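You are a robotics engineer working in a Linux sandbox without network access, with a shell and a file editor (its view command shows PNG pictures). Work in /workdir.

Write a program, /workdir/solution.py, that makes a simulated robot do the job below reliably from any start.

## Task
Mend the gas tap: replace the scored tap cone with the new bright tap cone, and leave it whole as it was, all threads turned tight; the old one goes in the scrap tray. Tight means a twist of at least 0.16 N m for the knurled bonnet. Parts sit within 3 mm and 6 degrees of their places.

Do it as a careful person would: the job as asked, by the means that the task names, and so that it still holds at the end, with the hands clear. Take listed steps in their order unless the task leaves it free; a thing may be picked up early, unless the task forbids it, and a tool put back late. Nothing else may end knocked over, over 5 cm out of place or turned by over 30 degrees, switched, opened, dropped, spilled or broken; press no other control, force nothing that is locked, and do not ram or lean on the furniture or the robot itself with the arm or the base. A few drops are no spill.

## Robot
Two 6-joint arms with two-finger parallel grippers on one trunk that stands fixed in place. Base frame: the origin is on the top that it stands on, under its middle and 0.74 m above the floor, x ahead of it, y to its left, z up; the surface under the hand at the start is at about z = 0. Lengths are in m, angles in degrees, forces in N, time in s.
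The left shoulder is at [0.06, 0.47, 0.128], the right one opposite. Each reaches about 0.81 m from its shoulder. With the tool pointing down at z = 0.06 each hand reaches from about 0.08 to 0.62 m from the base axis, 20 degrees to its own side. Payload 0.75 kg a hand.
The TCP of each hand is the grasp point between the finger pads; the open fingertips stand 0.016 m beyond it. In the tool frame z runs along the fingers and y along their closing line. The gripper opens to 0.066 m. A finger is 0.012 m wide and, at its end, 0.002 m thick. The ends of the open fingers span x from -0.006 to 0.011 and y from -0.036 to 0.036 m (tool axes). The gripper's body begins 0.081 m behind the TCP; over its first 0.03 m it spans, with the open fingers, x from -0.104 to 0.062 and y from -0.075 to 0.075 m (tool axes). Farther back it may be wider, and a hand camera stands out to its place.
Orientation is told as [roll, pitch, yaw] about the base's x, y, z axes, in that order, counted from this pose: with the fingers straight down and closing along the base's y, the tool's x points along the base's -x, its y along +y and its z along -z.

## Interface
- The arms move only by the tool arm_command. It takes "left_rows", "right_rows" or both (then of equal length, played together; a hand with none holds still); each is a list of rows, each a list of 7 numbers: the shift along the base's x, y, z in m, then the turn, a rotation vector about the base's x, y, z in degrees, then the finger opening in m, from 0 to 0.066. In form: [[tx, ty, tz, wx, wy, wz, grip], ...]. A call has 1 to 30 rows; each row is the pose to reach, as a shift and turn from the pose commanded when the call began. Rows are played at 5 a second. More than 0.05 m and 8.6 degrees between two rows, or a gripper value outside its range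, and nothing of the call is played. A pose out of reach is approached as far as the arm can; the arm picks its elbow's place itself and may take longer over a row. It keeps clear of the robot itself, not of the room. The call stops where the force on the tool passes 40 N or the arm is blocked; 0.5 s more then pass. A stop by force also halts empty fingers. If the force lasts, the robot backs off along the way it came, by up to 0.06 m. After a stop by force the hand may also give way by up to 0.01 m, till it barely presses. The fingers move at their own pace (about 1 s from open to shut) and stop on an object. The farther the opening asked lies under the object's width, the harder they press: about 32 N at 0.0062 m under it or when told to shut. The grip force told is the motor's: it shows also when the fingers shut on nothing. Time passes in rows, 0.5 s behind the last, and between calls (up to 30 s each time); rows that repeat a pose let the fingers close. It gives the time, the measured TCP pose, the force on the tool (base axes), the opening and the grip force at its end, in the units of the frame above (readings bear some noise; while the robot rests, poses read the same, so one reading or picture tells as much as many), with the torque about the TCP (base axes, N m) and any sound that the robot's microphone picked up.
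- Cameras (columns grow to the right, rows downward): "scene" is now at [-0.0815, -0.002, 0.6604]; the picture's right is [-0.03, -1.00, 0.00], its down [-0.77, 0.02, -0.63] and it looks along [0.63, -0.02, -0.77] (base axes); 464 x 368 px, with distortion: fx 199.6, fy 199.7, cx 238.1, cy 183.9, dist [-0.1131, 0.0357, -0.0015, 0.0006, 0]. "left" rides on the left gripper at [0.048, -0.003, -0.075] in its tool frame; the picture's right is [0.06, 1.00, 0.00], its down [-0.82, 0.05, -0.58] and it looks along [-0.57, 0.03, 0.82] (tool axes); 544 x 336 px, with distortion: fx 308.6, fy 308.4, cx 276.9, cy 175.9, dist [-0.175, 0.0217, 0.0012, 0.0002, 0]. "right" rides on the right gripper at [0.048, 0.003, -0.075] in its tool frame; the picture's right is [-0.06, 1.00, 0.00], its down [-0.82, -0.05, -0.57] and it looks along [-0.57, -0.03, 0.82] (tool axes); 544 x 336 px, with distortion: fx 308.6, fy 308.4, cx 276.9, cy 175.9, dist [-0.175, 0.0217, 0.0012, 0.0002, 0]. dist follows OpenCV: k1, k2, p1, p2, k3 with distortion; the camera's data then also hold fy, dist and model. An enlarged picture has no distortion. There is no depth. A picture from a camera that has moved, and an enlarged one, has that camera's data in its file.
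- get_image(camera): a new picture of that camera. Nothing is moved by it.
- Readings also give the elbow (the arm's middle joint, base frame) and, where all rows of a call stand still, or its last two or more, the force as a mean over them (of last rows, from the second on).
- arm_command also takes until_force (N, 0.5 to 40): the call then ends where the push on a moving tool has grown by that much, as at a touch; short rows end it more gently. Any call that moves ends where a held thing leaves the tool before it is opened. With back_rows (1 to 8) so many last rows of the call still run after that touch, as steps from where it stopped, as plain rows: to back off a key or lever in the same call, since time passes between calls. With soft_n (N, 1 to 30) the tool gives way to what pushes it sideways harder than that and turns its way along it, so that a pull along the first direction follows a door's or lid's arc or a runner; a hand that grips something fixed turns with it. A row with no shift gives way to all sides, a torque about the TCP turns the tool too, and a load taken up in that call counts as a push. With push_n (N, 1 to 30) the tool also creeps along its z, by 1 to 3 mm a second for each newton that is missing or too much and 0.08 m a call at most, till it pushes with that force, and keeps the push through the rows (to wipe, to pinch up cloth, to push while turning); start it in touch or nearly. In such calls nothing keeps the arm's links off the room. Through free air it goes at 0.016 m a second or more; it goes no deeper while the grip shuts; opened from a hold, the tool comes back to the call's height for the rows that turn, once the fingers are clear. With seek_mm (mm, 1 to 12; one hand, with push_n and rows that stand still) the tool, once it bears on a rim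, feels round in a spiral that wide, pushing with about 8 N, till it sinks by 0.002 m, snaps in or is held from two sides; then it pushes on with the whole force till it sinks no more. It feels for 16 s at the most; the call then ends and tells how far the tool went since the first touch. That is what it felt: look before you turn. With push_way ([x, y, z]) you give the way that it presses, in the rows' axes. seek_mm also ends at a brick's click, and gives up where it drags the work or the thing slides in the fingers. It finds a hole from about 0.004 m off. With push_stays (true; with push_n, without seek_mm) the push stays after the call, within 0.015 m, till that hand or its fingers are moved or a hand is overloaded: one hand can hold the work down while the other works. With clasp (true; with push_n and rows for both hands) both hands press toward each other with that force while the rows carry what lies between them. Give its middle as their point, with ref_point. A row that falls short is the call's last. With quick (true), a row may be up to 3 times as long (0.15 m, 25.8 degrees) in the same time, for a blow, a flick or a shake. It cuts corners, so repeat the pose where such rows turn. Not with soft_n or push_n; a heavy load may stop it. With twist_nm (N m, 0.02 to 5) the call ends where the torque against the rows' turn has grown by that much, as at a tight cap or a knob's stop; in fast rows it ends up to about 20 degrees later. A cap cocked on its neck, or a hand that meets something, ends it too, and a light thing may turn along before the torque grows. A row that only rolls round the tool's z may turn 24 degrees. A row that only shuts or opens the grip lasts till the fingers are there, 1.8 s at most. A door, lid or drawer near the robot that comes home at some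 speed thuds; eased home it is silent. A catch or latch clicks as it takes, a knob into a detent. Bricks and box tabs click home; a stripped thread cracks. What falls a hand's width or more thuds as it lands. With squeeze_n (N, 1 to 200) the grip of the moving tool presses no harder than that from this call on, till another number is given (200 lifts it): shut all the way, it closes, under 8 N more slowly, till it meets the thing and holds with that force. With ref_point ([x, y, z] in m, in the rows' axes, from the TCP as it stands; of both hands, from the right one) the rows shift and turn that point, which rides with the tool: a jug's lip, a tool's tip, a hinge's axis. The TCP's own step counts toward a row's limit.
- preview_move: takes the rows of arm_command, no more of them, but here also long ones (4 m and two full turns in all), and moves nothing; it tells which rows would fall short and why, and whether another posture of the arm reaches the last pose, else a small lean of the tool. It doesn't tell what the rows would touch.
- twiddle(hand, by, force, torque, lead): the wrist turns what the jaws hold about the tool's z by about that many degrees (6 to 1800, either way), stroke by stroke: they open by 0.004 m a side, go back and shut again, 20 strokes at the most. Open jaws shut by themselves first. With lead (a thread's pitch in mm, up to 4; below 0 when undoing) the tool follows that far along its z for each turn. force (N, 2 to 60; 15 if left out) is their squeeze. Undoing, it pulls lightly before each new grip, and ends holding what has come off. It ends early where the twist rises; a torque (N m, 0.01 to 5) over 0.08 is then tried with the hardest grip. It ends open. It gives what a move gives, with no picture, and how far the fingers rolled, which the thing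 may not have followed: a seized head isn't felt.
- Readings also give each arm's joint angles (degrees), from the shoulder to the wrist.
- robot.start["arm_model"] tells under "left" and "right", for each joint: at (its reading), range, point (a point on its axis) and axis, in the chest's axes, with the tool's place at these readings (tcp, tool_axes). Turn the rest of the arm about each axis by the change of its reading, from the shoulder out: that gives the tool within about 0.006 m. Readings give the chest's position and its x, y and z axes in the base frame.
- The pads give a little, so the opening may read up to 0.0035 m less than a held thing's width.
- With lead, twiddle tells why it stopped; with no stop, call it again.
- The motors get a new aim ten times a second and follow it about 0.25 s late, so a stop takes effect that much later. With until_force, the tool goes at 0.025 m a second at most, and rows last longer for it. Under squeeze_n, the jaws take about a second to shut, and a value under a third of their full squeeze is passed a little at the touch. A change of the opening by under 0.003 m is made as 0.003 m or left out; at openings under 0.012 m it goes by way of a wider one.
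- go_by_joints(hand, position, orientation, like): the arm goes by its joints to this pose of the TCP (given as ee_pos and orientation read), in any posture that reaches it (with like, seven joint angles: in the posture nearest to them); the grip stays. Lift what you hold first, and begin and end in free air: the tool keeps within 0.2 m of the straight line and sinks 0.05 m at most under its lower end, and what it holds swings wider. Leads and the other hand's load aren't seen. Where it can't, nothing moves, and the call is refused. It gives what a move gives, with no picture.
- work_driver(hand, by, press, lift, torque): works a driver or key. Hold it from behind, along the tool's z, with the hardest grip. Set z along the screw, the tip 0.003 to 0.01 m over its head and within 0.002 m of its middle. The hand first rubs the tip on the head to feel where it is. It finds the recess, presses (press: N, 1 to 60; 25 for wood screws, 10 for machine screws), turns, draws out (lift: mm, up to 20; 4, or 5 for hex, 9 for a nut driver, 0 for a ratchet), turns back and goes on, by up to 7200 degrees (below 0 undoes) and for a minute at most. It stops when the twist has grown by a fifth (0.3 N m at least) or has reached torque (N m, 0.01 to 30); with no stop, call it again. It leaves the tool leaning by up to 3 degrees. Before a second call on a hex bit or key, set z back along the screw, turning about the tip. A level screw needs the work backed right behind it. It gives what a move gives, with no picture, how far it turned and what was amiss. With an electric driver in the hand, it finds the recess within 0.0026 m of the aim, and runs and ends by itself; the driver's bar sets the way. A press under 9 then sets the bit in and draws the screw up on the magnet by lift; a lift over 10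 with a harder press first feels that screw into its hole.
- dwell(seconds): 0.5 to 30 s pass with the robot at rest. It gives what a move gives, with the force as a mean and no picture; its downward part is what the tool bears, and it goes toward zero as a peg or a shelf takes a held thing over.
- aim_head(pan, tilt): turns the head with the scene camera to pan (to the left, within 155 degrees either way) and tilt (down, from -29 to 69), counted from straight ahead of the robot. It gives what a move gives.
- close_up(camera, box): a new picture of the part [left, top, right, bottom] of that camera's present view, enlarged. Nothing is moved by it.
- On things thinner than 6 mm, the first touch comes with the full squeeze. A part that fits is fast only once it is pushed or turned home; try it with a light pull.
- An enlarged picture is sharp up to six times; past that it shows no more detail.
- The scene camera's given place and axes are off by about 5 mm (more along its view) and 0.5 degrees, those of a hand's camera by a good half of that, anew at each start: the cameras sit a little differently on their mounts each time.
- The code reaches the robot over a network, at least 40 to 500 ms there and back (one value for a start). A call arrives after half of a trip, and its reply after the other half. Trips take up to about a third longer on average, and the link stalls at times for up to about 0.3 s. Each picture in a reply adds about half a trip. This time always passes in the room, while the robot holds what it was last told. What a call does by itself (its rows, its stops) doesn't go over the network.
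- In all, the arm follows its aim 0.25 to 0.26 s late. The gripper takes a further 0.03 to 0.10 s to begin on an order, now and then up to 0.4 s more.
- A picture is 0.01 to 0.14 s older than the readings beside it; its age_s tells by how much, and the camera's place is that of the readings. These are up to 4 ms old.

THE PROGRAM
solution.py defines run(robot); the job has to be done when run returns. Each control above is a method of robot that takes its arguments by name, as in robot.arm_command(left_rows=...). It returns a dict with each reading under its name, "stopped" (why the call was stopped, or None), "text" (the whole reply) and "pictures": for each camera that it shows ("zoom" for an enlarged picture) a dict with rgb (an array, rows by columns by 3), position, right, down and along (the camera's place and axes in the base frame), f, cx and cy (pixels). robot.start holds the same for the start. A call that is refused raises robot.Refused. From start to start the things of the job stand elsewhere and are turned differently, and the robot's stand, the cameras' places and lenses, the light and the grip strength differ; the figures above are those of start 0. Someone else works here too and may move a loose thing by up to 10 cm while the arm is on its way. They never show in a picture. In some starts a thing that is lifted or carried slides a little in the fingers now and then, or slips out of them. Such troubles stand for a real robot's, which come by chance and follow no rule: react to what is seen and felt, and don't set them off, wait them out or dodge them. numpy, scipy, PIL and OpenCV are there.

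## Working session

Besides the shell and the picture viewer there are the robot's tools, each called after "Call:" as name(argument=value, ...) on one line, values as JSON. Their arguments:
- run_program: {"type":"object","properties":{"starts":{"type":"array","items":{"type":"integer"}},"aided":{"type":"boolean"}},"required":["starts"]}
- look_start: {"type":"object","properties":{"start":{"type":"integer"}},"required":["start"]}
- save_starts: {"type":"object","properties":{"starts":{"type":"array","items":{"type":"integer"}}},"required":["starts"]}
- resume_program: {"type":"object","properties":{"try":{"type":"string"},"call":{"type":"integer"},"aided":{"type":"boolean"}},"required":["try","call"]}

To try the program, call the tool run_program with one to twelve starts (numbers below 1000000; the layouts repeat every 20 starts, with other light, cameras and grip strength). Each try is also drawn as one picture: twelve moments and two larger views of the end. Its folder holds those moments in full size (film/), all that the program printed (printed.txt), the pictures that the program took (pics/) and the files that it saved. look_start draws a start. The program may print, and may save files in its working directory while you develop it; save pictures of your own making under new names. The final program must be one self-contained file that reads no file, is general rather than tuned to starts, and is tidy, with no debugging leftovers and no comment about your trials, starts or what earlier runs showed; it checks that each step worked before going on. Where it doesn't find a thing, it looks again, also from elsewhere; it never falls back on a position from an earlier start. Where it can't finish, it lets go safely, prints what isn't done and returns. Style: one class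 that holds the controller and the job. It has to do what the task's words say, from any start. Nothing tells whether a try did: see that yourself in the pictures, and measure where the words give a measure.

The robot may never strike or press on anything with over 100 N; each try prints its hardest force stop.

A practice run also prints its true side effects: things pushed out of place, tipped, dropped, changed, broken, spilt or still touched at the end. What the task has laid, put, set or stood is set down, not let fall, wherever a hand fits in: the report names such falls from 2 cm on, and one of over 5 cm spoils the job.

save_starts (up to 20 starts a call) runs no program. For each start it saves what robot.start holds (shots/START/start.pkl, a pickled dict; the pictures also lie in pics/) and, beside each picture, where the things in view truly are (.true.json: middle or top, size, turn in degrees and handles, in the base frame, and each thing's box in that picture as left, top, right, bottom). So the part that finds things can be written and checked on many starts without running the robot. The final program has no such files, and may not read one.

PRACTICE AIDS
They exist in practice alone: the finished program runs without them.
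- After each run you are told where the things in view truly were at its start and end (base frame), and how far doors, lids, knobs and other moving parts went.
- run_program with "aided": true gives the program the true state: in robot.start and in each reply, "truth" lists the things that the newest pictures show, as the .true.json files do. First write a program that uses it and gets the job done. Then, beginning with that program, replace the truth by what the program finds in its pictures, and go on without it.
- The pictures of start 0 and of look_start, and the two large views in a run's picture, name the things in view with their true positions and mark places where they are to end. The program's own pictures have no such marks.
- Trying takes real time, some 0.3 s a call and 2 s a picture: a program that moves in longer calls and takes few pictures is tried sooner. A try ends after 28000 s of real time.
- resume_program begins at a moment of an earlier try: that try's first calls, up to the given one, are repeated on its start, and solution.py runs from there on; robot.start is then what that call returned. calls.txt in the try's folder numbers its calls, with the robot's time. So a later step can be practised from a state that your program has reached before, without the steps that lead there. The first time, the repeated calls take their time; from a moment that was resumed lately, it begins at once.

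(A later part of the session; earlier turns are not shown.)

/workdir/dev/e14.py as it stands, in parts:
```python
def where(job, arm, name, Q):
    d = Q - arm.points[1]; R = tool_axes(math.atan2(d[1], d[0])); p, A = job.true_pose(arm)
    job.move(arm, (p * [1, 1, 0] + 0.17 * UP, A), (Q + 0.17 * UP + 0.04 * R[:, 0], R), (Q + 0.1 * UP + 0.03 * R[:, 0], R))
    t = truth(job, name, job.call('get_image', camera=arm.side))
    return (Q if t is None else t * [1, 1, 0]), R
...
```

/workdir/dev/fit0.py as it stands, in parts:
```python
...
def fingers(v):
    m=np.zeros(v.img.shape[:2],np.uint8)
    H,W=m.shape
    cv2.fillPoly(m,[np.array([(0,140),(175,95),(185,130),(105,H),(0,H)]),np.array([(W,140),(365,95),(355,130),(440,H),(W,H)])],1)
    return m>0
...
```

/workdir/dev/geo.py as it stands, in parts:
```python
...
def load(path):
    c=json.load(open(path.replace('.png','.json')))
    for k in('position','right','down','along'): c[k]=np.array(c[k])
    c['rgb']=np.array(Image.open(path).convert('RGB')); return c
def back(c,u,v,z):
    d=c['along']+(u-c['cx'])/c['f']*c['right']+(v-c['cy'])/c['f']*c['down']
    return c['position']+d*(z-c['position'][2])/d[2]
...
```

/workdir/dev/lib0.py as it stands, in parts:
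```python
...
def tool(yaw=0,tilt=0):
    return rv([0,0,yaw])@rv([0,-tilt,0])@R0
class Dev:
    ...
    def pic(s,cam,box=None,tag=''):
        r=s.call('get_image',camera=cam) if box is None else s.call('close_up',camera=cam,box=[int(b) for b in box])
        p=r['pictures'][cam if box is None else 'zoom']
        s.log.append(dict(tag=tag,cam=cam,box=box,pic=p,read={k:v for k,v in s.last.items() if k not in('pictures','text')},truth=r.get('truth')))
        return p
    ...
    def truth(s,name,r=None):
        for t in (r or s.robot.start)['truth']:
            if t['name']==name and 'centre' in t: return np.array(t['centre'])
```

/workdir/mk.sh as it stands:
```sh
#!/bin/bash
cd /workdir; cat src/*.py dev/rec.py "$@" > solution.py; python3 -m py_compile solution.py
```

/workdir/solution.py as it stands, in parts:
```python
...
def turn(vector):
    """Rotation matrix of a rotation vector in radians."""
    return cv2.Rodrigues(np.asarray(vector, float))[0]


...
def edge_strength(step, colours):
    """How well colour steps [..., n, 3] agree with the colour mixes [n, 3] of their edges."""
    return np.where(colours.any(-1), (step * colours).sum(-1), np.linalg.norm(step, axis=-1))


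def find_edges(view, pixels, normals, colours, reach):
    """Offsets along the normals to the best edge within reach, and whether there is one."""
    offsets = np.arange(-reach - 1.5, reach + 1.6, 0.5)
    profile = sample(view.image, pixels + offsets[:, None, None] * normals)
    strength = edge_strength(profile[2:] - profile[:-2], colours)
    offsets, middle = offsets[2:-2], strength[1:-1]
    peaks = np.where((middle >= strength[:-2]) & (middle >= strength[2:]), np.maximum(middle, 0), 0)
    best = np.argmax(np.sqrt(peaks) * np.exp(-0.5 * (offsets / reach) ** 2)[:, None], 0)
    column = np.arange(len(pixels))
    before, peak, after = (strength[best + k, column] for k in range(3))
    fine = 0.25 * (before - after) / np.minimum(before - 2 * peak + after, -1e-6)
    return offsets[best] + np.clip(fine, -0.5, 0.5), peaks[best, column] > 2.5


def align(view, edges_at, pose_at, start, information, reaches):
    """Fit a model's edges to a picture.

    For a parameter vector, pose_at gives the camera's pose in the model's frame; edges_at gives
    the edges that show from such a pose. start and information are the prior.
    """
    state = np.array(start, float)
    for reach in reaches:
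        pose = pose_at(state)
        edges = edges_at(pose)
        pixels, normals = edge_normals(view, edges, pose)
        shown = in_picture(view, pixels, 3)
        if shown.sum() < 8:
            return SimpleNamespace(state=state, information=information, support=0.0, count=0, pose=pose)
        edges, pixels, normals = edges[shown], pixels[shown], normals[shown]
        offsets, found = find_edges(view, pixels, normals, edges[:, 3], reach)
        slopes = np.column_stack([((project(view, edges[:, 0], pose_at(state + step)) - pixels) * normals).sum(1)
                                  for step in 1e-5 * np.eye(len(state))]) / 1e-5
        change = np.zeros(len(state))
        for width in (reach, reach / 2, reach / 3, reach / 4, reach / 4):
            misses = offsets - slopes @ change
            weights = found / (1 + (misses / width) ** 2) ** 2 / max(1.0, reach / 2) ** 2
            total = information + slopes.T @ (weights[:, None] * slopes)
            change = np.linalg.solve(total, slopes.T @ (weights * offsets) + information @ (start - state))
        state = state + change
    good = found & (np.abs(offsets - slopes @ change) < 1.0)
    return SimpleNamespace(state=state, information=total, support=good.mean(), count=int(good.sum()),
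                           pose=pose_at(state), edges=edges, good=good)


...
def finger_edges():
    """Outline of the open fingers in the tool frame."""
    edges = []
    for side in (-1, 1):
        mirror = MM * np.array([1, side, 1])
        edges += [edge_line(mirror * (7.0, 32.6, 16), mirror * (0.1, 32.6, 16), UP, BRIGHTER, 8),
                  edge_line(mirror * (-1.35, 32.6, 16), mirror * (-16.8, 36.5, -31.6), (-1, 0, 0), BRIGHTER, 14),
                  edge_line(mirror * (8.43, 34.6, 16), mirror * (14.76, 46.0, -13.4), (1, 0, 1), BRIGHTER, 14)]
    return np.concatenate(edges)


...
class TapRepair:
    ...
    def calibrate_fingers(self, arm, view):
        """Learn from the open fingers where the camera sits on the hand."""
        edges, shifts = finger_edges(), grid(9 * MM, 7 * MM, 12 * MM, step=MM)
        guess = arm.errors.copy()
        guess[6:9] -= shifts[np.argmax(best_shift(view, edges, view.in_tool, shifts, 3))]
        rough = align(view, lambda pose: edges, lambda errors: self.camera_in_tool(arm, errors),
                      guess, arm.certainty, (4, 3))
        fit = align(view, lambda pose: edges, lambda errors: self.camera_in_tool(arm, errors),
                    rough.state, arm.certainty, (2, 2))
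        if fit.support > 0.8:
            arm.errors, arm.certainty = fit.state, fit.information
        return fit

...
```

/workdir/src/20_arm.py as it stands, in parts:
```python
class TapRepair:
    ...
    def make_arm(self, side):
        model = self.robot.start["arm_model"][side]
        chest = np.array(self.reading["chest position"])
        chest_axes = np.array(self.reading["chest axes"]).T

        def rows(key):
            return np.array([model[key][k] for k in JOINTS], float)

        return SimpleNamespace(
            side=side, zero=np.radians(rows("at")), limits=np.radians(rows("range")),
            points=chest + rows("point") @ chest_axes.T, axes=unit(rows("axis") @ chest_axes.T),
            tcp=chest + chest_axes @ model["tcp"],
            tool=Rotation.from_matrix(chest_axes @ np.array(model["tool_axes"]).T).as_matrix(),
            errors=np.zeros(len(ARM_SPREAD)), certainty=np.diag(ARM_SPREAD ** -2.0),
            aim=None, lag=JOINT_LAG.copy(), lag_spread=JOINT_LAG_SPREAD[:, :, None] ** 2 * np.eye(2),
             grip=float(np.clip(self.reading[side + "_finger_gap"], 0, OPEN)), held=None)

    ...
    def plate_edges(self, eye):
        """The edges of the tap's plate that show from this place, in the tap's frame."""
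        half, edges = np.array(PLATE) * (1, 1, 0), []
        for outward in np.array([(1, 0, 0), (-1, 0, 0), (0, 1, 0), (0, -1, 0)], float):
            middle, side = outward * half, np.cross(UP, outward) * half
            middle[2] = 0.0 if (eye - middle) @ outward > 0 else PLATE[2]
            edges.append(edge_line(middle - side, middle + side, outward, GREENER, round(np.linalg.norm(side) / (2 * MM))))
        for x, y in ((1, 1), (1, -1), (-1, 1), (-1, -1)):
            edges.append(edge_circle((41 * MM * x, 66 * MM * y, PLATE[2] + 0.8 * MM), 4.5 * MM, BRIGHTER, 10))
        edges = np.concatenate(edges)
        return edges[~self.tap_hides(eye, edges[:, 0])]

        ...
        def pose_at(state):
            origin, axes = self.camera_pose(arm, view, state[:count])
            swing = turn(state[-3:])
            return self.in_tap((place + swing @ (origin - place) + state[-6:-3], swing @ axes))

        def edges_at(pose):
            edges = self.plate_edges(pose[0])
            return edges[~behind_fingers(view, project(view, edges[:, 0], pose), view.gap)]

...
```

```bash
cd /workdir; mkdir -p old && cp -r src old/src_v1 && cp dev/rec.py old/rec_v1.py
cat > src/00_head.py <<'E'
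"""Mend a gas tap: strip it, change the cone and build it up again."""
import math
from types import SimpleNamespace

import cv2
import numpy as np
from scipy.spatial.transform import Rotation

MM = 1e-3
DEGREE = math.pi / 180
UP = np.array([0.0, 0.0, 1.0])
FLAT = np.array([1.0, 1.0, 0.0])

# ---- the robot

TOOL_DOWN = np.diag([-1.0, 1.0, -1.0])
JOINTS = [0, 1, 3, 4, 5, 6]
OPEN = 0.066
PINCH = np.array([2.0, 0.0, 8.0]) * MM  # where a part lies on the pads, in the tool frame
LEANS = np.array([0, 12, 18, 24, 30, 36]) * DEGREE
STRAIGHTEST_ELBOW = 19 * DEGREE

# How far each joint rests from its aim: its sag under weight, and its play through friction.
JOINT_LAG = np.radians([(0, 0.04), (-1.1, 1.1), (-0.25, 0.3), (0, 0), (0, 0.03), (0, 0)])
JOINT_LAG_SPREAD = np.radians([(0.15, 0.01), (0.5, 0.25), (0.4, 0.03), (0.15, 0), (0.3, 0), (0.15, 0)])
# The least step that is asked of each joint, onward and against its last way.
JOINT_GRAIN = np.radians([0.03, 0.05, 0.05, 0.05, 0.06, 0.2])
JOINT_GRAIN_BACK = np.radians([0.03, 0.15, 0.15, 0.05, 0.06, 0.2])

# Spread of an arm's unknown errors: joint zeros, camera shift, camera turn, place of its foot.
ARM_SPREAD = np.r_[np.radians([1.5, 1.0, 1.0, 3.0, 3.0, 3.0]), [3 * MM, 2.5 * MM, 4 * MM],
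                   np.radians([0.3] * 3), [8 * MM] * 2]
# What these leave unexplained in a single view: shift and turn of the tool.
VIEW_SPREAD = np.r_[[0.3 * MM] * 3, np.radians([0.05] * 3)]

# ---- colours

# Colour mixes that grow outward across an edge; ANY takes a change of any kind.
ANY = (0.0, 0.0, 0.0)
BRIGHTER = (0.5, 0.5, 0.5)
GREENER = (-1.0, 2.0, -1.0)

# Ranges of red against green, of blue against green, and of brightness against the mat's.
TINTS = dict(
    mat=((-0.7, -0.14), (-0.4, 0.01), (0.2, 3)),
    red=((0.16, 1), (-0.4, 0.5), (0.15, 9)),
    blue=((-0.8, 0.05), (0.13, 1), (0.15, 9)),
    slate=((-0.14, 0.1), (-0.1, 0.13), (0.15, 1.2)),
    paper=((-0.08, 0.08), (-0.1, 0.08), (0.8, 9)),
    steel=((-0.15, 0.08), (-0.1, 0.13), (0.4, 9)),
    brass=((-0.12, 0.25), (-0.7, 0.0), (0.9, 9)),
    brown=((-0.08, 0.3), (-0.5, -0.05), (0.2, 1.2)))

# ---- the things

PLATE = np.array([50.0, 75.0, 8.0]) * MM  # half length, half width, thickness
NECK_TOP = 0.067
TRAY = np.array([80.0, 65.0, 35.0]) * MM  # half length, half width, height
TRAY_FLOOR = 0.006
LEAFLET_SLOPE = 25 * DEGREE
THREAD_LENGTH = 4.5 * MM
TIGHT = 0.25  # N m

# The round parts, in mm: profile and sharp rims as (radius, height), the bore in the top,
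# the height at which the pads take them and that of their foot on the tap.
CONE = dict(profile=[(7.5, 0), (10.7, 26), (5.4, 26), (5.4, 46.5), (4.4, 48)], rims=[(10.7, 26), (4.4, 48)],
            bore=0, pinch=41, seat=44)
PARTS = {
    "knob": dict(profile=[(18, 0), (18, 19), (15, 22)], rims=[(18, 0), (18, 19), (15, 22)],
                 bore=0, pinch=13, seat=116, tint="red", shiny=False),
    "bonnet": dict(profile=[(20, 0), (20, 39)], rims=[(20, 0), (20, 39), (4.7, 39)],
                   bore=4.7, pinch=20, seat=60, tint="steel", shiny=True),
    "spindle": dict(profile=[(11, 0), (11, 12), (4, 12), (4, 44), (3.2, 46)], rims=[(11, 0), (11, 12), (3.2, 46)],
                    bore=0, pinch=29, seat=83, tint="brass", shiny=True),
    "spring": dict(profile=[(8.4, 0), (8.4, 10.5)], rims=[(8.4, 0), (8.4, 10.5)],
                   bore=7, pinch=11, seat=70, tint="steel", shiny=False),
    "old cone": dict(CONE, tint="brown", shiny=False),
    "new cone": dict(CONE, tint="brass", shiny=True)}
E
cat > src/10_geom.py <<'E'


# -------------------------------------------------------------------- geometry

def turn(vector):
    """Rotation matrix of a rotation vector in radians."""
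    return cv2.Rodrigues(np.asarray(vector, float))[0]


def turn_vector(matrix):
    return Rotation.from_matrix(matrix).as_rotvec()


def unit(vector):
    vector = np.asarray(vector, float)
    return vector / np.maximum(np.linalg.norm(vector, axis=-1, keepdims=True), 1e-12)


def apart(first, second):
    """Distance over the table."""
    return np.linalg.norm((np.asarray(first) - second)[..., :2], axis=-1)


def grid(*spans, step):
    axes = [np.arange(-round(span / step), round(span / step) + 1) * step for span in spans]
    return np.stack(np.meshgrid(*axes, indexing="ij"), -1).reshape(-1, len(spans))


def circle(count):
    angles = np.arange(count) * 2 * math.pi / count
    return np.c_[np.cos(angles), np.sin(angles), np.zeros(count)]


def frame_of(half, count):
    """Points along the outline of a level rectangle with these half sides."""
    outward = circle(count)
    return outward / np.abs(outward).max(1, keepdims=True) * np.r_[half[:2], 0]


def within(frame, pose):
    """A pose (origin, axes) as it is seen from another."""
    return frame[1].T @ (pose[0] - frame[0]), frame[1].T @ pose[1]


def composed(frame, pose):
    return frame[0] + frame[1] @ pose[0], frame[1] @ pose[1]


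def tool_axes(yaw, lean=0.0):
    """Fingers down, the camera looking along yaw, the fingertips leaning that way."""
    return turn(UP * yaw) @ turn([0.0, -lean, 0.0]) @ TOOL_DOWN


def hand_points(gap):
    """Points on the hull of the gripper, in the tool frame."""
    corners = MM * np.array([(-4, 2, 16), (11, 2, 16), (-19, 0, -32), (22, 0, -32), (0, 30, -25), (0, 46, -45)])
    finger = np.concatenate([corners, (corners[2:] + corners[0]) / 2]) + (0, gap / 2, 0)
    body = grid(0.08, 0.08, 0, step=0.02) * (1.04, 0.94, 0) + (-0.021, 0, -0.081)
    camera = np.array([(0.07, side, -0.062) for side in (-0.02, 0.02)])
    return np.concatenate([finger, finger * (1, -1, 1), body, body - 0.04 * UP, camera])


def box_distance(points, centre, axes, half):
    beyond = np.abs((points - centre) @ axes) - half
    return np.linalg.norm(np.maximum(beyond, 0), axis=-1) + np.minimum(beyond.max(-1), 0)


def behind_box(eye, points, low, high):
    way = points - eye
    way = np.where(np.abs(way) < 1e-9, 1e-9, way)
    a, b = (np.asarray(low) - eye) / way, (np.asarray(high) - eye) / way
    enter, leave = np.minimum(a, b).max(1), np.maximum(a, b).min(1)
    return (enter < leave) & (enter < 0.995) & (leave > 0)


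# -------------------------------------------------------------------- pictures

def make_view(picture):
    left, _, right = np.linalg.svd(np.column_stack([picture[k] for k in ("right", "down", "along")]))
    image = cv2.GaussianBlur(np.asarray(picture["rgb"], np.float32), (0, 0), 0.8)
    return SimpleNamespace(
        pose=(np.array(picture["position"], float), left @ right),
        focal=np.array([picture["f"], picture.get("fy", picture["f"])], float),
        centre=np.array([picture["cx"], picture["cy"]], float),
        dist=np.array(picture.get("dist", np.zeros(5)), float),
        image=image, size=np.array(image.shape[1::-1]), clear=np.ones(image.shape[:2], np.float32), tints={})


def project(view, points, pose=None):
    origin, axes = pose or view.pose
    local = (np.asarray(points) - origin) @ axes
    depth = np.maximum(local[..., 2], 1e-3)
    x, y = local[..., 0] / depth, local[..., 1] / depth
    k1, k2, p1, p2, k3 = view.dist
    r2 = np.minimum(x * x + y * y, 2.5)
    gain = 1 + r2 * (k1 + r2 * (k2 + r2 * k3))
    bent = np.stack([x * gain + 2 * p1 * x * y + p2 * (r2 + 2 * x * x),
                     y * gain + p1 * (r2 + 2 * y * y) + 2 * p2 * x * y], -1)
    return view.centre + view.focal * bent


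def box_around(view, points, pose):
    """The part of the picture that holds these points, for an enlargement."""
    pixels = project(view, points, pose)
    low = np.clip(pixels.min(0), 0, view.size - 60)
    high = np.clip(pixels.max(0), low + 60, view.size)
    return [int(value) for value in (*low, *high)]


def sample(image, pixels):
    flat = np.float32(pixels).reshape(-1, 2).clip(-9, 9999)
    rows = np.resize(flat, (len(flat) // 1000 + 1, 1000, 2))
    values = cv2.remap(image, rows, None, cv2.INTER_LINEAR, borderMode=cv2.BORDER_CONSTANT)
    return values.reshape((-1,) + image.shape[2:])[:len(flat)].reshape(pixels.shape[:-1] + image.shape[2:])


def shows(view, pixels):
    """Whether these pixels lie in the picture and are not covered by the fingers."""
    return (sample(view.clear, pixels) > 0.5) & ((pixels >= 3) & (pixels <= view.size - 4)).all(-1)


def cover_fingers(view, gap):
    corners = MM * np.array([(10, -1.5, 17), (-3, -1.5, 17), (10, 3.5, 17), (-19, 2, -32), (24, 2, -40),
                             (22, 20, -30), (-19, 30, -32), (22, 45, -45)]) + (0, gap / 2, 0)
    for side in (-1, 1):
        hull = cv2.convexHull(np.int32(project(view, corners * (1, side, 1), view.in_tool)))
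        cv2.fillConvexPoly(view.clear, hull, 0)


def tinted(view, tint):
    """The mask of the uncovered pixels that have this tint."""
    if tint not in view.tints:
        red, green, blue = np.moveaxis(view.image, 2, 0) + 3
        light = (red + green + blue) / 3
        mat = green > 1.35 * red
        light /= np.median(light[mat]) if mat.mean() > 0.02 else 115
        mask = view.clear.copy()
        for value, (low, high) in zip(((red - green) / (red + green), (blue - green) / (blue + green), light), TINTS[tint]):
            mask *= (value >= low) & (value <= high)
        view.tints[tint] = mask
    return view.tints[tint]


def share_of(view, tint, points):
    """The share of the points [..., n, 3] in sight that have this tint."""
    pixels = project(view, points)
    seen = sample(view.clear, pixels).sum(-1)
    return sample(tinted(view, tint), pixels).sum(-1) / np.maximum(seen, 0.5 * points.shape[-2])


def match(view, marks, places, yaws=(0.0,)):
    """The best (score, place, yaw) for a pattern of (tint, points) marks."""
    best = 0.0, places[0], yaws[0]
    for yaw in yaws:
        scores = np.prod([share_of(view, tint, places[:, None] + points @ turn(UP * yaw).T) for tint, points in marks], 0)
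        if scores.max() > best[0]:
            best = scores.max(), places[scores >= 0.995 * scores.max()].mean(0), yaw
    return best


# -------------------------------------------------------------------- edges
# An edge model is an array [n, 4, 3]: point, tangent, outward direction and colour mix.

def edge_points(points, tangents, outward, colour):
    return np.stack(np.broadcast_arrays(points, tangents, np.asarray(outward, float), np.asarray(colour, float)), 1)


def edge_line(start, end, outward, colour, count):
    start, end = np.asarray(start, float), np.asarray(end, float)
    share = (np.arange(count)[:, None] + 0.5) / count
    return edge_points(start + share * (end - start), unit(end - start), outward, colour)


def edge_circle(centre, radius, colour, count):
    outward = circle(count)
    return edge_points(np.asarray(centre) + radius * outward, np.cross(UP, outward), outward, colour)


def edge_normals(view, edges, pose):
    pixels = project(view, edges[:, 0], pose)
    along = unit(project(view, edges[:, 0] + 1e-4 * edges[:, 1], pose) - pixels)
    normals = np.c_[-along[:, 1], along[:, 0]]
    outward = project(view, edges[:, 0] + 1e-4 * edges[:, 2], pose) - pixels
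    return pixels, normals * np.where((outward * normals).sum(1) < 0, -1, 1)[:, None]


def edge_strength(step, colours):
    """How well colour steps [..., n, 3] agree with the colour mixes [n, 3] of their edges."""
    return np.where(colours.any(-1), (step * colours).sum(-1), np.linalg.norm(step, axis=-1))


def find_edges(view, pixels, normals, colours, reach):
    """Offsets along the normals to the best edge within reach, and whether there is one."""
    offsets = np.arange(-reach - 1.5, reach + 1.6, 0.5)
    profile = sample(view.image, np.clip(pixels + offsets[:, None, None] * normals, 0, view.size - 1))
    strength = edge_strength(profile[2:] - profile[:-2], colours)
    offsets, middle = offsets[2:-2], strength[1:-1]
    peaks = np.where((middle >= strength[:-2]) & (middle >= strength[2:]), np.maximum(middle, 0), 0)
    best = np.argmax(np.sqrt(peaks) * np.exp(-0.5 * (offsets / reach) ** 2)[:, None], 0)
    column = np.arange(len(pixels))
    before, peak, after = (strength[best + k, column] for k in range(3))
    fine = 0.25 * (before - after) / np.minimum(before - 2 * peak + after, -1e-6)
    return offsets[best] + np.clip(fine, -0.5, 0.5), peaks[best, column] > 2.5


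def align(view, edges_at, pose_at, start, information, reaches):
    """Fit a model's edges to a picture.

    For a parameter vector, pose_at gives the camera's pose in the model's frame; edges_at gives
    the edges that show from an eye in that frame. start and information are the prior.
    """
    state = np.array(start, float)
    for reach in reaches:
        pose = pose_at(state)
        edges = edges_at(pose[0])
        edges = edges[shows(view, project(view, edges[:, 0], pose))]
        if len(edges) < 8:
            return SimpleNamespace(state=state, information=information, support=0.0, count=0)
        pixels, normals = edge_normals(view, edges, pose)
        offsets, found = find_edges(view, pixels, normals, edges[:, 3], reach)
        slopes = np.column_stack([((project(view, edges[:, 0], pose_at(state + step)) - pixels) * normals).sum(1)
                                  for step in 1e-5 * np.eye(len(state))]) / 1e-5
        change = np.zeros(len(state))
        for width in (reach, reach / 2, reach / 3, reach / 4, reach / 4):
            misses = offsets - slopes @ change
            weights = found / (1 + (misses / width) ** 2) ** 2 / max(1.0, reach / 2) ** 2
            total = information + slopes.T @ (weights[:, None] * slopes)
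            change = np.linalg.solve(total, slopes.T @ (weights * offsets) + information @ (start - state))
        state = state + change
    good = found & (np.abs(offsets - slopes @ change) < 1.0)
    return SimpleNamespace(state=state, information=total, support=good.mean(), count=int(good.sum()),
                           pose=pose_at(state), edges=edges, good=good)


def edge_scores(view, edges, pose, shifts, width):
    """For each shift of the model, how much of it lies on edges."""
    _, normals = edge_normals(view, edges, pose)
    pixels = project(view, edges[None, :, 0] + shifts[:, None], pose)
    step = sample(view.image, pixels + width * normals) - sample(view.image, pixels - width * normals)
    return (np.tanh(edge_strength(step, edges[:, 3]) / 40) * shows(view, pixels)).mean(1)


# -------------------------------------------------------------------- models of the things

def finger_edges():
    """Outline of the open fingers in the tool frame."""
    edges = []
    for side in (-1, 1):
        mirror = MM * np.array([1, side, 1])
        edges += [edge_line(mirror * (7.0, 32.6, 16), mirror * (0.1, 32.6, 16), UP, BRIGHTER, 8),
                  edge_line(mirror * (-1.35, 32.6, 16), mirror * (-16.8, 36.5, -31.6), (-1, 0, 0), BRIGHTER, 14),
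                  edge_line(mirror * (8.43, 34.6, 16), mirror * (14.76, 46.0, -13.4), (1, 0, 1), BRIGHTER, 14)]
    return np.concatenate(edges)


def plate_edges(eye, stack_top):
    """The edges of the tap's plate that show from this place, in the tap's frame."""
    edges = []
    for outward in circle(4):
        middle, side = outward * PLATE, np.cross(UP, outward) * PLATE
        middle[2] = 0.0 if (eye - middle) @ outward > 0 else PLATE[2]
        edges.append(edge_line(middle - side, middle + side, outward, GREENER, round(np.linalg.norm(side) / (2 * MM))))
    for x, y in ((1, 1), (1, -1), (-1, 1), (-1, -1)):
        edges.append(edge_circle((41 * MM * x, 66 * MM * y, PLATE[2] + 0.8 * MM), 4.5 * MM, BRIGHTER, 10))
    edges = np.concatenate(edges)
    bodies = (((-0.022, -0.022, 0.03), (0.022, 0.022, stack_top + 0.003)),
              ((-0.05, -0.03, 0.009), (0.05, 0.03, 0.042)), ((-0.015, -0.064, 0.009), (0.015, 0.064, 0.042)))
    return edges[~np.any([behind_box(eye, edges[:, 0], *body) for body in bodies], 0)]


def plate_marks():
    """The tap's grey plate on the mat, with the blue jaws of its clamp."""
    jaws = np.concatenate([grid(0, 0.02, 0, step=0.005) + (0.03 * side, 0, 0.028) for side in (-1, 1)])
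    return [("slate", frame_of(PLATE - 0.005, 40) + PLATE * UP), ("mat", frame_of(PLATE + 0.008, 40)), ("blue", jaws)]


def tray_marks():
    return [("red", frame_of(TRAY - 0.007, 32) + TRAY * UP), ("mat", frame_of(TRAY + 0.008, 32) + TRAY * UP)]


def leaflet_marks():
    """The leaflet's foot, running along y."""
    line = grid(0, 0.2, 0, step=0.02)
    return [("paper", line + (0.015, 0, 0)), ("mat", line - (0.015, 0, 0))]


def make_part(name, profile, rims, bore, pinch, seat, tint, shiny):
    profile = np.array(profile) * MM
    return SimpleNamespace(
        name=name, profile=profile, rims=np.array(rims) * MM, bore=bore * MM, pinch=pinch * MM, seat=seat * MM,
        tint=tint, shiny=shiny, height=profile[-1, 1], radius=profile[:, 0].max(),
        width=2 * np.interp(pinch * MM, profile[:, 1], profile[:, 0]),
        at="table" if name == "new cone" else "tap", place=None, axes=np.eye(3))


def behind_part(part, eye, points):
    """Whether the part hides these points from the eye, all in the part's frame."""
    steps = points[:, None] + unit(eye - points)[:, None] * np.arange(1, 60, 1.5)[:, None] * MM
    heights = part.profile[:, 1] + 1e-7 * np.arange(len(part.profile))
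    radius = np.interp(steps[..., 2], heights, part.profile[:, 0], left=0, right=0)
    return (np.hypot(steps[..., 0], steps[..., 1]) < radius - 0.15 * MM).any(1)


def part_edges(part, eye):
    """The rims and the outline of a part that show from this place, in the part's frame."""
    edges = [edge_circle((0, 0, height), radius, ANY, 12 + round(radius / (0.5 * MM))) for radius, height in part.rims]
    toward = unit(eye * FLAT)
    for (low_radius, low), (high_radius, high) in zip(part.profile, part.profile[1:]):
        if high - low < 5 * MM:
            continue
        slope = (high_radius - low_radius) / (high - low)
        cosine = (low_radius + slope * (eye[2] - low)) / max(np.linalg.norm(eye[:2]), 1e-6)
        if abs(cosine) < 0.95:
            for side in (-1, 1):
                outward = cosine * toward + side * math.sqrt(1 - cosine ** 2) * np.cross(UP, toward)
                edges.append(edge_line(low_radius * outward + low * UP, high_radius * outward + high * UP,
                                       outward, ANY, round((high - low) / (2.5 * MM))))
    edges = np.concatenate(edges)
    return edges[~behind_part(part, eye, edges[:, 0])]


def part_marks(part, axes, eye):
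    """A part's own colour and the mat around it, for an eye at this offset from its foot."""
    eye, outward = axes.T @ eye, circle(12)
    corners = np.concatenate([[(0, 0)], part.profile, [(part.bore, part.height)]])
    points, normals = [], []
    for start, end in zip(corners, corners[1:]):
        count, way = math.ceil(np.linalg.norm(end - start) / (4 * MM)), unit(end - start)
        for radius, height in start + (np.arange(count)[:, None] + 0.5) / count * (end - start):
            points.append(radius * outward + height * UP)
            normals.append(way[1] * outward - way[0] * UP)
    points, normals = np.concatenate(points), np.concatenate(normals)
    sight = unit(eye - points)
    facing = (sight * normals).sum(1)
    mirrors_mat = (2 * facing[:, None] * normals - sight) @ axes[2] < 0.2
    points = points[(facing > 0.3) & ~behind_part(part, eye, points) & ~(part.shiny & mirrors_mat)]
    edges = part_edges(part, eye)
    sight = unit(eye - edges[:, 0])
    across = unit(np.cross(sight, edges[:, 1]))
    around = edges[:, 0] + 3.5 * MM * across * np.sign((across * edges[:, 2]).sum(1))[:, None]
    around = around[~behind_part(part, eye, around - 0.03 * unit(eye - around))]
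    return [(part.tint, points @ axes.T), ("mat", around @ axes.T)]


def fit_part(view, part, place, axes, spread):
    """Refine a part's place by its edges."""
    return align(view, lambda eye: part_edges(part, eye), lambda state: within((state, axes), view.pose),
                 place, np.diag(np.asarray(spread) ** -2.0), (10, 6, 4, 3, 2))


def spot_part(view, part, centre, reach):
    """The places within reach at which the part may stand, as (score, place), the likeliest first."""
    tile, found = grid(0.021, 0.021, 0, step=0.003), []
    for middle in centre * FLAT + grid(reach, reach, 0, step=0.042):
        if (np.abs(project(view, middle) / view.size - 0.5) < 0.7).all():
            found.append(match(view, part_marks(part, np.eye(3), view.pose[0] - middle), middle + tile)[:2])
    places = []
    for score, place in sorted(found, key=lambda entry: -entry[0])[:6]:
        if score > 0.15 and all(apart(place, other) > 0.015 for _, other in places):
            fit = fit_part(view, part, place, np.eye(3), (3 * MM, 3 * MM, 0.5 * MM))
            places.append((score * fit.support, fit.state))
    return sorted(places, key=lambda entry: -entry[0])
E
```

```text
(no output)
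```

```bash
cd /workdir; python3 - <<'E'
import pickle
L=pickle.load(open('runs/022_start8/calls.pkl','rb'))
for i,(n,k,r) in enumerate(L):
    if r.get('heard') or r.get('stopped'): print(i,n,repr(r.get('heard')),repr(r.get('stopped')))
print([k for k in L[20][2]])
E
cat > src/20_arm.py <<'E'


class TapRepair:
    """The controller of both arms and the job."""

    def __init__(self, robot):
        self.robot = robot
        self.reading = robot.start
        self.heard = ""
        self.arms = [self.make_arm(side) for side in ("left", "right")]
        self.parts = {name: make_part(name, **shape) for name, shape in PARTS.items()}
        self.head = make_view(robot.start["pictures"]["scene"])
        self.main = self.tap = self.tray = self.leaflet = self.free = None

    # ---------------------------------------------------------------- kinematics

    def make_arm(self, side):
        model = self.robot.start["arm_model"][side]
        chest = np.array(self.reading["chest position"])
        chest_axes = np.array(self.reading["chest axes"]).T

        def rows(key):
            return np.array([model[key][k] for k in JOINTS], float)

        arm = SimpleNamespace(
            side=side, zero=np.radians(rows("at")), limits=np.radians(rows("range")),
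            points=chest + rows("point") @ chest_axes.T, axes=unit(rows("axis") @ chest_axes.T),
            tcp=chest + chest_axes @ model["tcp"],
            tool=Rotation.from_matrix(chest_axes @ np.array(model["tool_axes"]).T).as_matrix(),
            errors=np.zeros(len(ARM_SPREAD)), certainty=np.diag(ARM_SPREAD ** -2.0), calibrated=False,
            aim=None, way=np.zeros(6), lag=JOINT_LAG.copy(), lag_spread=JOINT_LAG_SPREAD[:, :, None] ** 2 * np.eye(2),
            lens=make_view(self.robot.start["pictures"][side]), grip=OPEN, held=None, parked=False)
        pose = self.read_pose(arm)
        arm.shoulder = arm.points[1]
        arm.mount = within(pose, arm.lens.pose)
        arm.yaw, arm.lean = math.atan2(-pose[1][1, 0], -pose[1][0, 0]), 0.0
        return arm

    def forward(self, arm, joints):
        """Place, axes and Jacobian of the tool at these joint angles."""
        rotation, shift, axes, points = np.eye(3), np.zeros(3), [], []
        for axis, point, angle in zip(arm.axes, arm.points, joints - arm.zero):
            axes.append(rotation @ axis)
            points.append(rotation @ point + shift)
            step = turn(axis * angle)
            shift = shift + rotation @ (point - step @ point)
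            rotation = rotation @ step
        place = rotation @ arm.tcp + shift
        return place, rotation @ arm.tool, np.vstack([np.cross(axes, place - points).T, np.transpose(axes)])

    def inverse(self, arm, place, axes, joints):
        """Joint angles for a tool pose, near the given ones, and by how much they miss it."""
        for _ in range(40):
            now, now_axes, jacobian = self.forward(arm, joints)
            miss = np.r_[place - now, turn_vector(axes @ now_axes.T)]
            if np.abs(miss).max() < 1e-6:
                break
            step = np.linalg.solve(jacobian.T @ jacobian + 1e-6 * np.eye(6), jacobian.T @ miss)
            joints = np.clip(joints + step * min(1.0, 0.3 / np.abs(step).max()), *arm.limits.T)
        return joints, np.linalg.norm(miss)

    def elbow_bend(self, arm, place, axes):
        """How far the elbow is from straight at this pose of the tool; 0 where it is out of reach."""
        upper, fore, hand = np.linalg.norm(np.diff([*arm.points[[1, 2, 4]], arm.tcp], axis=0), axis=1)
        span = np.linalg.norm(place - np.r_[arm.errors[12:], 0.0] - hand * axes[:, 2] - arm.shoulder)
        return math.acos(np.clip((span ** 2 - upper ** 2 - fore ** 2) / (2 * upper * fore), -1, 1))

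    def bearing(self, arm, place):
        """The yaw at which the wrist is not rolled."""
        return math.atan2(place[1] - arm.shoulder[1], place[0] - arm.shoulder[0])

    def read_pose(self, arm):
        axes = Rotation.from_euler("xyz", self.reading[arm.side + "_orientation"], degrees=True).as_matrix()
        return np.array(self.reading[arm.side + "_ee_pos"]), axes @ TOOL_DOWN

    def joints(self, arm):
        """The joint readings, sharpened by the reading of the pose."""
        told = np.radians(np.array(self.reading[arm.side + "_joint angles"])[JOINTS])
        return self.inverse(arm, *self.read_pose(arm), told)[0]

    def true_pose(self, arm, joints=None, errors=None):
        errors = arm.errors if errors is None else errors
        place, axes, _ = self.forward(arm, (self.joints(arm) if joints is None else joints) + errors[:6])
        return place + np.r_[errors[12:], 0.0], axes

    def tcp(self, arm):
        return self.true_pose(arm)[0]

    def joints_for(self, arm, place, axes, near):
        joints, miss = self.inverse(arm, place - np.r_[arm.errors[12:], 0.0], axes, near + arm.errors[:6])
        return joints - arm.errors[:6], miss

    # ---------------------------------------------------------------- moving

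    def call(self, control, **arguments):
        reply = getattr(self.robot, control)(**arguments)
        self.heard += str(reply.get("heard") or "")
        if "left_ee_pos" in reply:
            self.reading = reply
        return reply

    def force(self, arm):
        return np.array(self.reading[arm.side + "_wrist_force"])

    def gap(self, arm):
        return self.reading[arm.side + "_finger_gap"]

    def take_aim(self, arm):
        """Command the pose that is read, so that the commanded pose is known."""
        arm.aim, arm.way = self.joints(arm), np.zeros(6)
        self.call("go_by_joints", hand=arm.side, position=self.reading[arm.side + "_ee_pos"],
                  orientation=self.reading[arm.side + "_orientation"], like=self.reading[arm.side + "_joint angles"])

    def play_aims(self, arm, aims, **options):
        """Play these joint aims as rows, splitting steps that are too long for one."""
        steps = []
        for before, aim in zip([arm.aim] + aims, aims):
            shift, swing = within(self.forward(arm, before), self.forward(arm, aim))
            longest = 21 if np.array_equal(before[:5], aim[:5]) else 8
            count = 1 + int(max(np.linalg.norm(shift) / 0.045, np.linalg.norm(turn_vector(swing)) / DEGREE / longest))
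            steps += [before + (aim - before) * (k + 1) / count for k in range(count)]
        for first in range(0, len(steps), 30):
            place, axes, _ = self.forward(arm, arm.aim)
            rows = []
            for arm.aim in steps[first:first + 30]:
                row, row_axes, _ = self.forward(arm, arm.aim)
                rows.append(np.r_[row - place, turn_vector(row_axes @ axes.T) / DEGREE, arm.grip].tolist())
            stopped = self.call("arm_command", **{arm.side + "_rows": rows}, **options)["stopped"]
            if stopped or "push_n" in options:
                self.take_aim(arm)
            if stopped:
                return stopped
        return None

    def follow(self, arm, poses):
        """Go through true tool poses, aiming ahead of each joint by what friction holds it back."""
        joints, aim, moved, aims = self.joints(arm), arm.aim, np.zeros(6, bool), []
        for place, axes in poses:
            goal, miss = self.joints_for(arm, place, axes, joints)
            if miss > 5 * MM:
                raise RuntimeError(f"a place is out of the {arm.side} arm's reach")
            way = np.sign(goal - joints)
            moves = np.abs(goal - joints) > np.where(way == -arm.way, JOINT_GRAIN_BACK, JOINT_GRAIN)
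            arm.way, moved = np.where(moves, way, arm.way), moved | moves
            joints = np.where(moves, goal, joints)
            aim = np.where(moves, goal + arm.lag[:, 0] + way * arm.lag[:, 1], aim)
            aims.append(aim)
        stopped = self.play_aims(arm, aims)
        if not stopped:
            self.learn_lag(arm, moved)
        return stopped

    def learn_lag(self, arm, moved):
        """Filter each moved joint's sag and play from how far it stayed behind its aim."""
        lags = arm.aim - self.joints(arm)
        for joint in np.flatnonzero(moved):
            slope = np.array([1.0, arm.way[joint]])
            spread = arm.lag_spread[joint] + np.diag(np.radians([0.13, 0.01 * (joint == 1)]) ** 2)
            gain = spread @ slope / (slope @ spread @ slope + np.radians(0.15) ** 2)
            arm.lag[joint] += gain * np.clip(lags[joint] - slope @ arm.lag[joint], -0.012, 0.012)
            arm.lag_spread[joint] = spread - np.outer(gain, slope @ spread)
        arm.lag = np.clip(arm.lag, JOINT_LAG - 3 * JOINT_LAG_SPREAD, JOINT_LAG + 3 * JOINT_LAG_SPREAD)

    def move(self, arm, *stations):
        """Go in straight lines through these (place, yaw, lean) stations."""
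        now, poses = np.r_[self.tcp(arm), arm.yaw, arm.lean], []
        for station in stations:
            goal = np.r_[station]
            count = 1 + int(max(np.linalg.norm((goal - now)[:3]) / 0.02, np.linalg.norm((goal - now)[3:]) / 0.1))
            poses += [(step[:3], tool_axes(*step[3:])) for step in np.linspace(now, goal, count + 1)[1:]]
            now = goal
        arm.yaw, arm.lean, arm.parked = *now[3:], False
        return self.follow(arm, poses)

    def slide(self, arm, place, step=5 * MM):
        """Go straight up or down to a place in short steps, steering out what friction leaves."""
        way = np.sign(place[2] - self.tcp(arm)[2])
        for _ in range(60):
            height = self.tcp(arm)[2]
            left = way * (place[2] - height)
            if left < 1.2 * MM:
                return None
            stride = min(step, max(left / 2, min(left, 2.5 * MM)))
            stopped = self.move(arm, (np.r_[place[:2], height + way * stride], arm.yaw, arm.lean))
            if stopped or way * self.force(arm)[2] < -14:
                return stopped or "blocked"
        return "blocked"

    def relax(self, arm):
        """Aim into the middle of the friction's play, so that the tool stays where it is."""
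        arm.way = np.zeros(6)
        return self.play_aims(arm, [self.joints(arm) + arm.lag[:, 0]])

    def press(self, arm, force, rows=5):
        return self.play_aims(arm, [arm.aim] * rows, push_n=force, push_way=[0, 0, -1])

    def roll(self, arm, angle, step=20 * DEGREE, **options):
        """Turn the last joint alone; seen from above, counterclockwise is positive."""
        before, count = self.joints(arm)[5], 1 + int(abs(angle) / step)
        stopped = self.play_aims(arm, [arm.aim + np.eye(6)[5] * angle * (k + 1) / count for k in range(count)], **options)
        arm.yaw += self.joints(arm)[5] - before
        return stopped

    def roll_to(self, arm, angle, **options):
        """Turn the last joint to this angle, by less than half a turn at a time."""
        count = 1 + int(abs(angle - arm.aim[5]) / (165 * DEGREE))
        for left in range(count, 0, -1):
            stopped = self.roll(arm, (angle - arm.aim[5]) / left, **options)
            if stopped:
                return stopped
        return None

    def set_grip(self, arm, opening, **options):
        arm.grip = min(opening, OPEN)
        return self.play_aims(arm, [arm.aim] * 2, **options)

    def travel_height(self, hanging=0.0):
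        """The height of the TCP at which the fingers, and what hangs this far below it, clear all."""
        return max(self.stack_top(), 0.055) + 0.014 + max(hanging, 0.022)

    def travel(self, arm, place, yaw, lean):
        """Go up, over and down to a pose, with the other arm out of the way."""
        for other in self.arms:
            if other is not arm:
                self.park(other)
        return self.move_over(arm, place, yaw, lean)

    def move_over(self, arm, place, yaw, lean):
        now = self.tcp(arm)
        height = self.travel_height(now[2] - self.held_pose(arm)[0][2] if arm.held else 0.0)
        return self.move(arm, (np.r_[now[:2], max(now[2], height)], arm.yaw, arm.lean),
                         (np.r_[place[:2], max(place[2], height)], yaw, lean), (place, yaw, lean))

    def park(self, arm):
        if not arm.parked:
            place = arm.shoulder * (1, 0.76, 0) + (0.16, 0, 0.26)
            self.move_over(arm, place, self.bearing(arm, place), 0.0)
            arm.parked = True
E
cat > src/30_sight.py <<'E'

    # ---------------------------------------------------------------- hand cameras

    def camera_in_tool(self, arm, errors):
        origin, axes = arm.mount
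        return origin + errors[6:9], turn(errors[9:12]) @ axes

    def camera_pose(self, arm, joints, errors):
        return composed(self.true_pose(arm, joints, errors), self.camera_in_tool(arm, errors))

    def look(self, arm, around=None, radius=0.04):
        """A picture from the arm's camera with its true pose: the whole, or enlarged around a point."""
        joints = self.joints(arm)
        if around is None:
            view = make_view(self.call("get_image", camera=arm.side)["pictures"][arm.side])
        else:
            pose = self.camera_pose(arm, joints, arm.errors)
            box = box_around(arm.lens, around + radius * circle(8) @ pose[1].T, pose)
            view = make_view(self.call("close_up", camera=arm.side, box=box)["pictures"]["zoom"])
        view.joints = self.inverse(arm, *composed(view.pose, within(arm.mount, (np.zeros(3), np.eye(3)))), joints)[0]
        view.in_tool = self.camera_in_tool(arm, arm.errors)
        view.pose = self.camera_pose(arm, view.joints, arm.errors)
        cover_fingers(view, self.gap(arm))
        return view

    def viewpoint(self, target, yaw, lean, distance, aside):
        """A place of the TCP from which the hand's camera sees the target."""
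        place = target + tool_axes(yaw, lean) @ (aside, 0, -distance)
        return np.r_[place[:2], max(place[2], self.travel_height())]

    def calibrate_fingers(self, arm, view):
        """Learn from the open fingers where the camera sits on the hand."""
        view.clear[:] = 1
        edges, shifts = finger_edges(), grid(9 * MM, 7 * MM, 12 * MM, step=MM)
        errors = arm.errors.copy()
        errors[6:9] -= shifts[np.argmax(edge_scores(view, edges, view.in_tool, shifts, 3))]
        for reaches in ((4, 3), (2, 2)):
            fit = align(view, lambda eye: edges, lambda state: self.camera_in_tool(arm, state),
                        errors, arm.certainty, reaches)
            errors = fit.state
        if fit.support > 0.8:
            arm.errors, arm.certainty = fit.state, fit.information
        return fit.support > 0.8

    def calibrate_joints(self, arm, view, search):
        """Learn the arm's errors from a view of the tap's plate."""
        count, place = len(arm.errors), self.true_pose(arm, view.joints)[0]
        start = np.r_[arm.errors, np.zeros(6)]
        information = np.diag(np.r_[np.zeros(count), VIEW_SPREAD ** -2.0])
        information[:count, :count] = arm.certainty

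        def pose_at(state):
            origin, axes = self.camera_pose(arm, view.joints, state[:count])
            swing = turn(state[-3:])
            return within(self.tap, (place + swing @ (origin - place) + state[-6:-3], swing @ axes))

        if search:
            yaws = turn_vector(self.tap[1])[2] + np.radians(np.arange(-9, 10, 3))
            _, seen, yaw = match(view, plate_marks(), self.tap[0] + grid(0.05, 0.05, 0, step=0.0025), yaws)
            corners = frame_of(PLATE, 8)
            expected = project(view, corners, pose_at(start))
            misses = (project(view, seen + corners @ turn(UP * yaw).T) - expected).ravel()
            slopes = np.column_stack([(project(view, corners, pose_at(start + step)) - expected).ravel()
                                      for step in 1e-5 * np.eye(len(start))]) / 1e-5
            start = start + np.linalg.solve(information + slopes.T @ slopes / 25, slopes.T @ misses / 25)
        fit = align(view, lambda eye: plate_edges(eye, self.stack_top()), pose_at, start, information,
                    (8, 8, 6, 4, 3, 2, 2) if search else (6, 4, 3, 2, 2))
        if fit.support < 0.7 or fit.count < 40:
            return False
        arm.errors = fit.state[:count]
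        arm.certainty = np.linalg.inv(np.linalg.inv(fit.information)[:count, :count])
        return True

    def calibrate(self, arm, lean):
        """Learn where the hand truly is, from views of its fingers and of the tap's plate."""
        bearing, inward = self.bearing(arm, self.tap[0]), math.copysign(DEGREE, arm.shoulder[1])
        fingers_seen, views = False, 0
        arm.grip = OPEN
        for twist, distance, aside in ((0, 0.18, 0.09), (45, 0.17, 0.08), (-30, 0.17, 0.08), (15, 0.1, 0.08),
                                       (0, 0.15, 0.05), (25, 0.2, 0.1), (-15, 0.19, 0.11), (35, 0.14, 0.1)):
            yaw = bearing + twist * inward
            place = self.viewpoint(self.tap[0] + 0.03 * UP, yaw, lean, distance, aside)
            if self.elbow_bend(arm, place, tool_axes(yaw, lean)) < STRAIGHTEST_ELBOW:
                continue
            if not fingers_seen:
                over_mat = arm.shoulder * (1, 0.6, 0) + (0.14 + 0.02 * views, 0, 0.22)
                self.travel(arm, over_mat, yaw, 0.0)
                fingers_seen = self.calibrate_fingers(arm, self.look(arm))
            self.travel(arm, place, yaw, lean)
            views += self.calibrate_joints(arm, self.look(arm), search=views == 0)
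            if fingers_seen and views >= 5:
                break
        if not fingers_seen or views < 3:
            raise RuntimeError(f"the {arm.side} hand could not be set against the tap")
        arm.calibrated = True

    # ---------------------------------------------------------------- scene camera

    def scene_view(self, centre, reach):
        """An enlarged picture of the table around a point, with both arms out of the way."""
        for arm in self.arms:
            self.park(arm)
        box = box_around(self.head, centre + frame_of((reach, reach), 8), self.head.pose)
        return make_view(self.call("close_up", camera="scene", box=box)["pictures"]["zoom"])

    def aim_head(self, pan):
        self.call("aim_head", pan=pan, tilt=56)
        self.head = make_view(self.call("get_image", camera="scene")["pictures"]["scene"])

    def survey(self):
        """Find the tap, the leaflet and the tray, and see where the mat is free."""
        for pan in (0, 25, -25):
            self.aim_head(pan)
            view = self.scene_view(TABLE, 0.4)
            if self.find_tap(view):
                break
        else:
            raise RuntimeError("the tap was not found")
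        score, place, yaw = match(view, leaflet_marks(), self.tap[0] + (0.22, 0, 0) + grid(0.16, 0.24, 0, step=0.008),
                                  np.radians(np.arange(-36, 37, 3)))
        self.leaflet = (place, turn(UP * yaw)) if score > 0.3 else None
        self.find_tray(view)
        spots = TABLE + grid(0.25, 0.4, 0, step=0.01)
        disc = grid(0.05, 0.05, 0, step=0.005)
        self.free = spots[share_of(view, "mat", spots[:, None] + disc[apart(disc, 0) < 0.051]) > 0.99]
        self.main = min(self.arms, key=lambda arm: apart(arm.shoulder, self.tap[0]) - 0.05 * arm.shoulder[1])

    def find_tap(self, view):
        knob = self.parts["knob"]
        marks = plate_marks() + [("red", 0.01 * circle(6) + (knob.seat + knob.height) * UP)]
        _, place, yaw = match(view, marks, TABLE + grid(0.2, 0.3, 0, step=0.008), np.radians(np.arange(-90, 90, 15)))
        view = self.scene_view(place + 0.04 * UP, 0.13)
        _, place, yaw = match(view, marks, place + grid(0.016, 0.016, 0, step=0.002), yaw + np.radians(np.arange(-15, 16, 3)))

        def frame(state):
            return np.r_[state[:2], 0.0], turn(UP * state[2])

        fit = align(view, lambda eye: plate_edges(eye, self.stack_top()), lambda state: within(frame(state), view.pose),
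                    np.r_[place[:2], yaw], np.diag([0.01, 0.01, 0.1]) ** 0 * np.array([0.01, 0.01, 0.1]) ** -2.0, (6, 4, 3, 2, 2))
        if fit.support < 0.6:
            return False
        self.tap = frame(fit.state)
        for part in self.parts.values():
            if part.at == "tap":
                part.place = self.tap[0] + part.seat * UP
        return True

    def find_tray(self, view):
        _, place, yaw = match(view, tray_marks(), TABLE + grid(0.3, 0.48, 0, step=0.012), np.radians(np.arange(0, 180, 15)))
        score, place, yaw = match(view, tray_marks(), place + grid(0.012, 0.012, 0, step=0.003),
                                  yaw + np.radians(np.arange(-12, 13, 3)))
        self.tray = (place, turn(UP * yaw)) if score > 0.4 else None
        return self.tray is not None

    # ---------------------------------------------------------------- finding parts

    def is_other_part(self, part, place):
        return any(other is not part and other.at != "hand" and other.place is not None
                   and apart(other.place, place) < 0.015 for other in self.parts.values())

    def search(self, part):
        """Look for a part with the scene camera: around where it was, then all over the table."""
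        near = [] if part.place is None else [part.place]
        for centres in (near, TABLE + grid(0.12, 0.24, 0, step=0.24) * (0.5, 1, 0)):
            found = [entry for centre in centres for entry in spot_part(self.scene_view(centre, 0.16), part, centre, 0.13)
                     if entry[0] > 0.25 and not self.is_other_part(part, entry[1])]
            if found:
                part.place = max(found, key=lambda entry: entry[0])[1] * FLAT
                return True
        part.place = None
        return False

    def sight(self, arm, part):
        """Look for a part on the table with the hand's camera."""
        for score, place in spot_part(self.look(arm), part, part.place, 0.12):
            if score > 0.3 and not self.is_other_part(part, place):
                part.place = place
                return True
        return False

    def measure(self, arm, part):
        """Check in a close view that a part is at its place, and sharpen that."""
        view = self.look(arm, part.place + part.axes[:, 2] * part.height / 2)
        fit = fit_part(view, part, part.place, part.axes, (2 * MM, 2 * MM, MM))
        if fit.support > 0.55:
            part.place = fit.state
        return fit.support > 0.55

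    def held_pose(self, arm):
        return composed(self.true_pose(arm), arm.held.in_tool)

    def holds(self, arm, part):
        return arm.grip == 0 and abs(self.gap(arm) + 1.2 * MM - part.width) < 2.5 * MM

    def check_hold(self, arm):
        """See how the held part lies in the fingers."""
        part = arm.held
        if not self.holds(arm, part):
            return False
        place, axes = self.held_pose(arm)
        view = self.look(arm, place + axes[:, 2] * part.height / 2)
        return True
E
python3 - <<'E'
import re
p='/workdir/src/30_sight.py'; s=open(p).read()
s=s.replace("np.diag([0.01, 0.01, 0.1]) ** 0 * np.array([0.01, 0.01, 0.1]) ** -2.0","np.diag([1e4, 1e4, 1e2])")
s=s.replace("TABLE + grid(0.12, 0.24, 0, step=0.24) * (0.5, 1, 0)","[TABLE + (x, y, 0) for x in (-0.12, 0.12) for y in (-0.26, 0, 0.26)]")
open(p,'w').write(s)
p='/workdir/src/00_head.py'; s=open(p).read()
s=s.replace("# ---- the things\n\n","# ---- the things\n\nTABLE = np.array([0.33, 0.0, 0.0])  # the middle of what the arms reach\n").replace("19 * DEGREE","13 * DEGREE")
open(p,'w').write(s)
E
cat > src/40_job.py <<'E'

    # ---------------------------------------------------------------- planning

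    def stack_top(self):
        return max([NECK_TOP] + [part.seat + part.height for part in self.parts.values() if part.at == "tap"])

    def obstacles(self, part, place):
        """Boxes (centre, axes, half sides) that the hand has to clear with this part at this place."""
        level, top = np.eye(3), self.stack_top()
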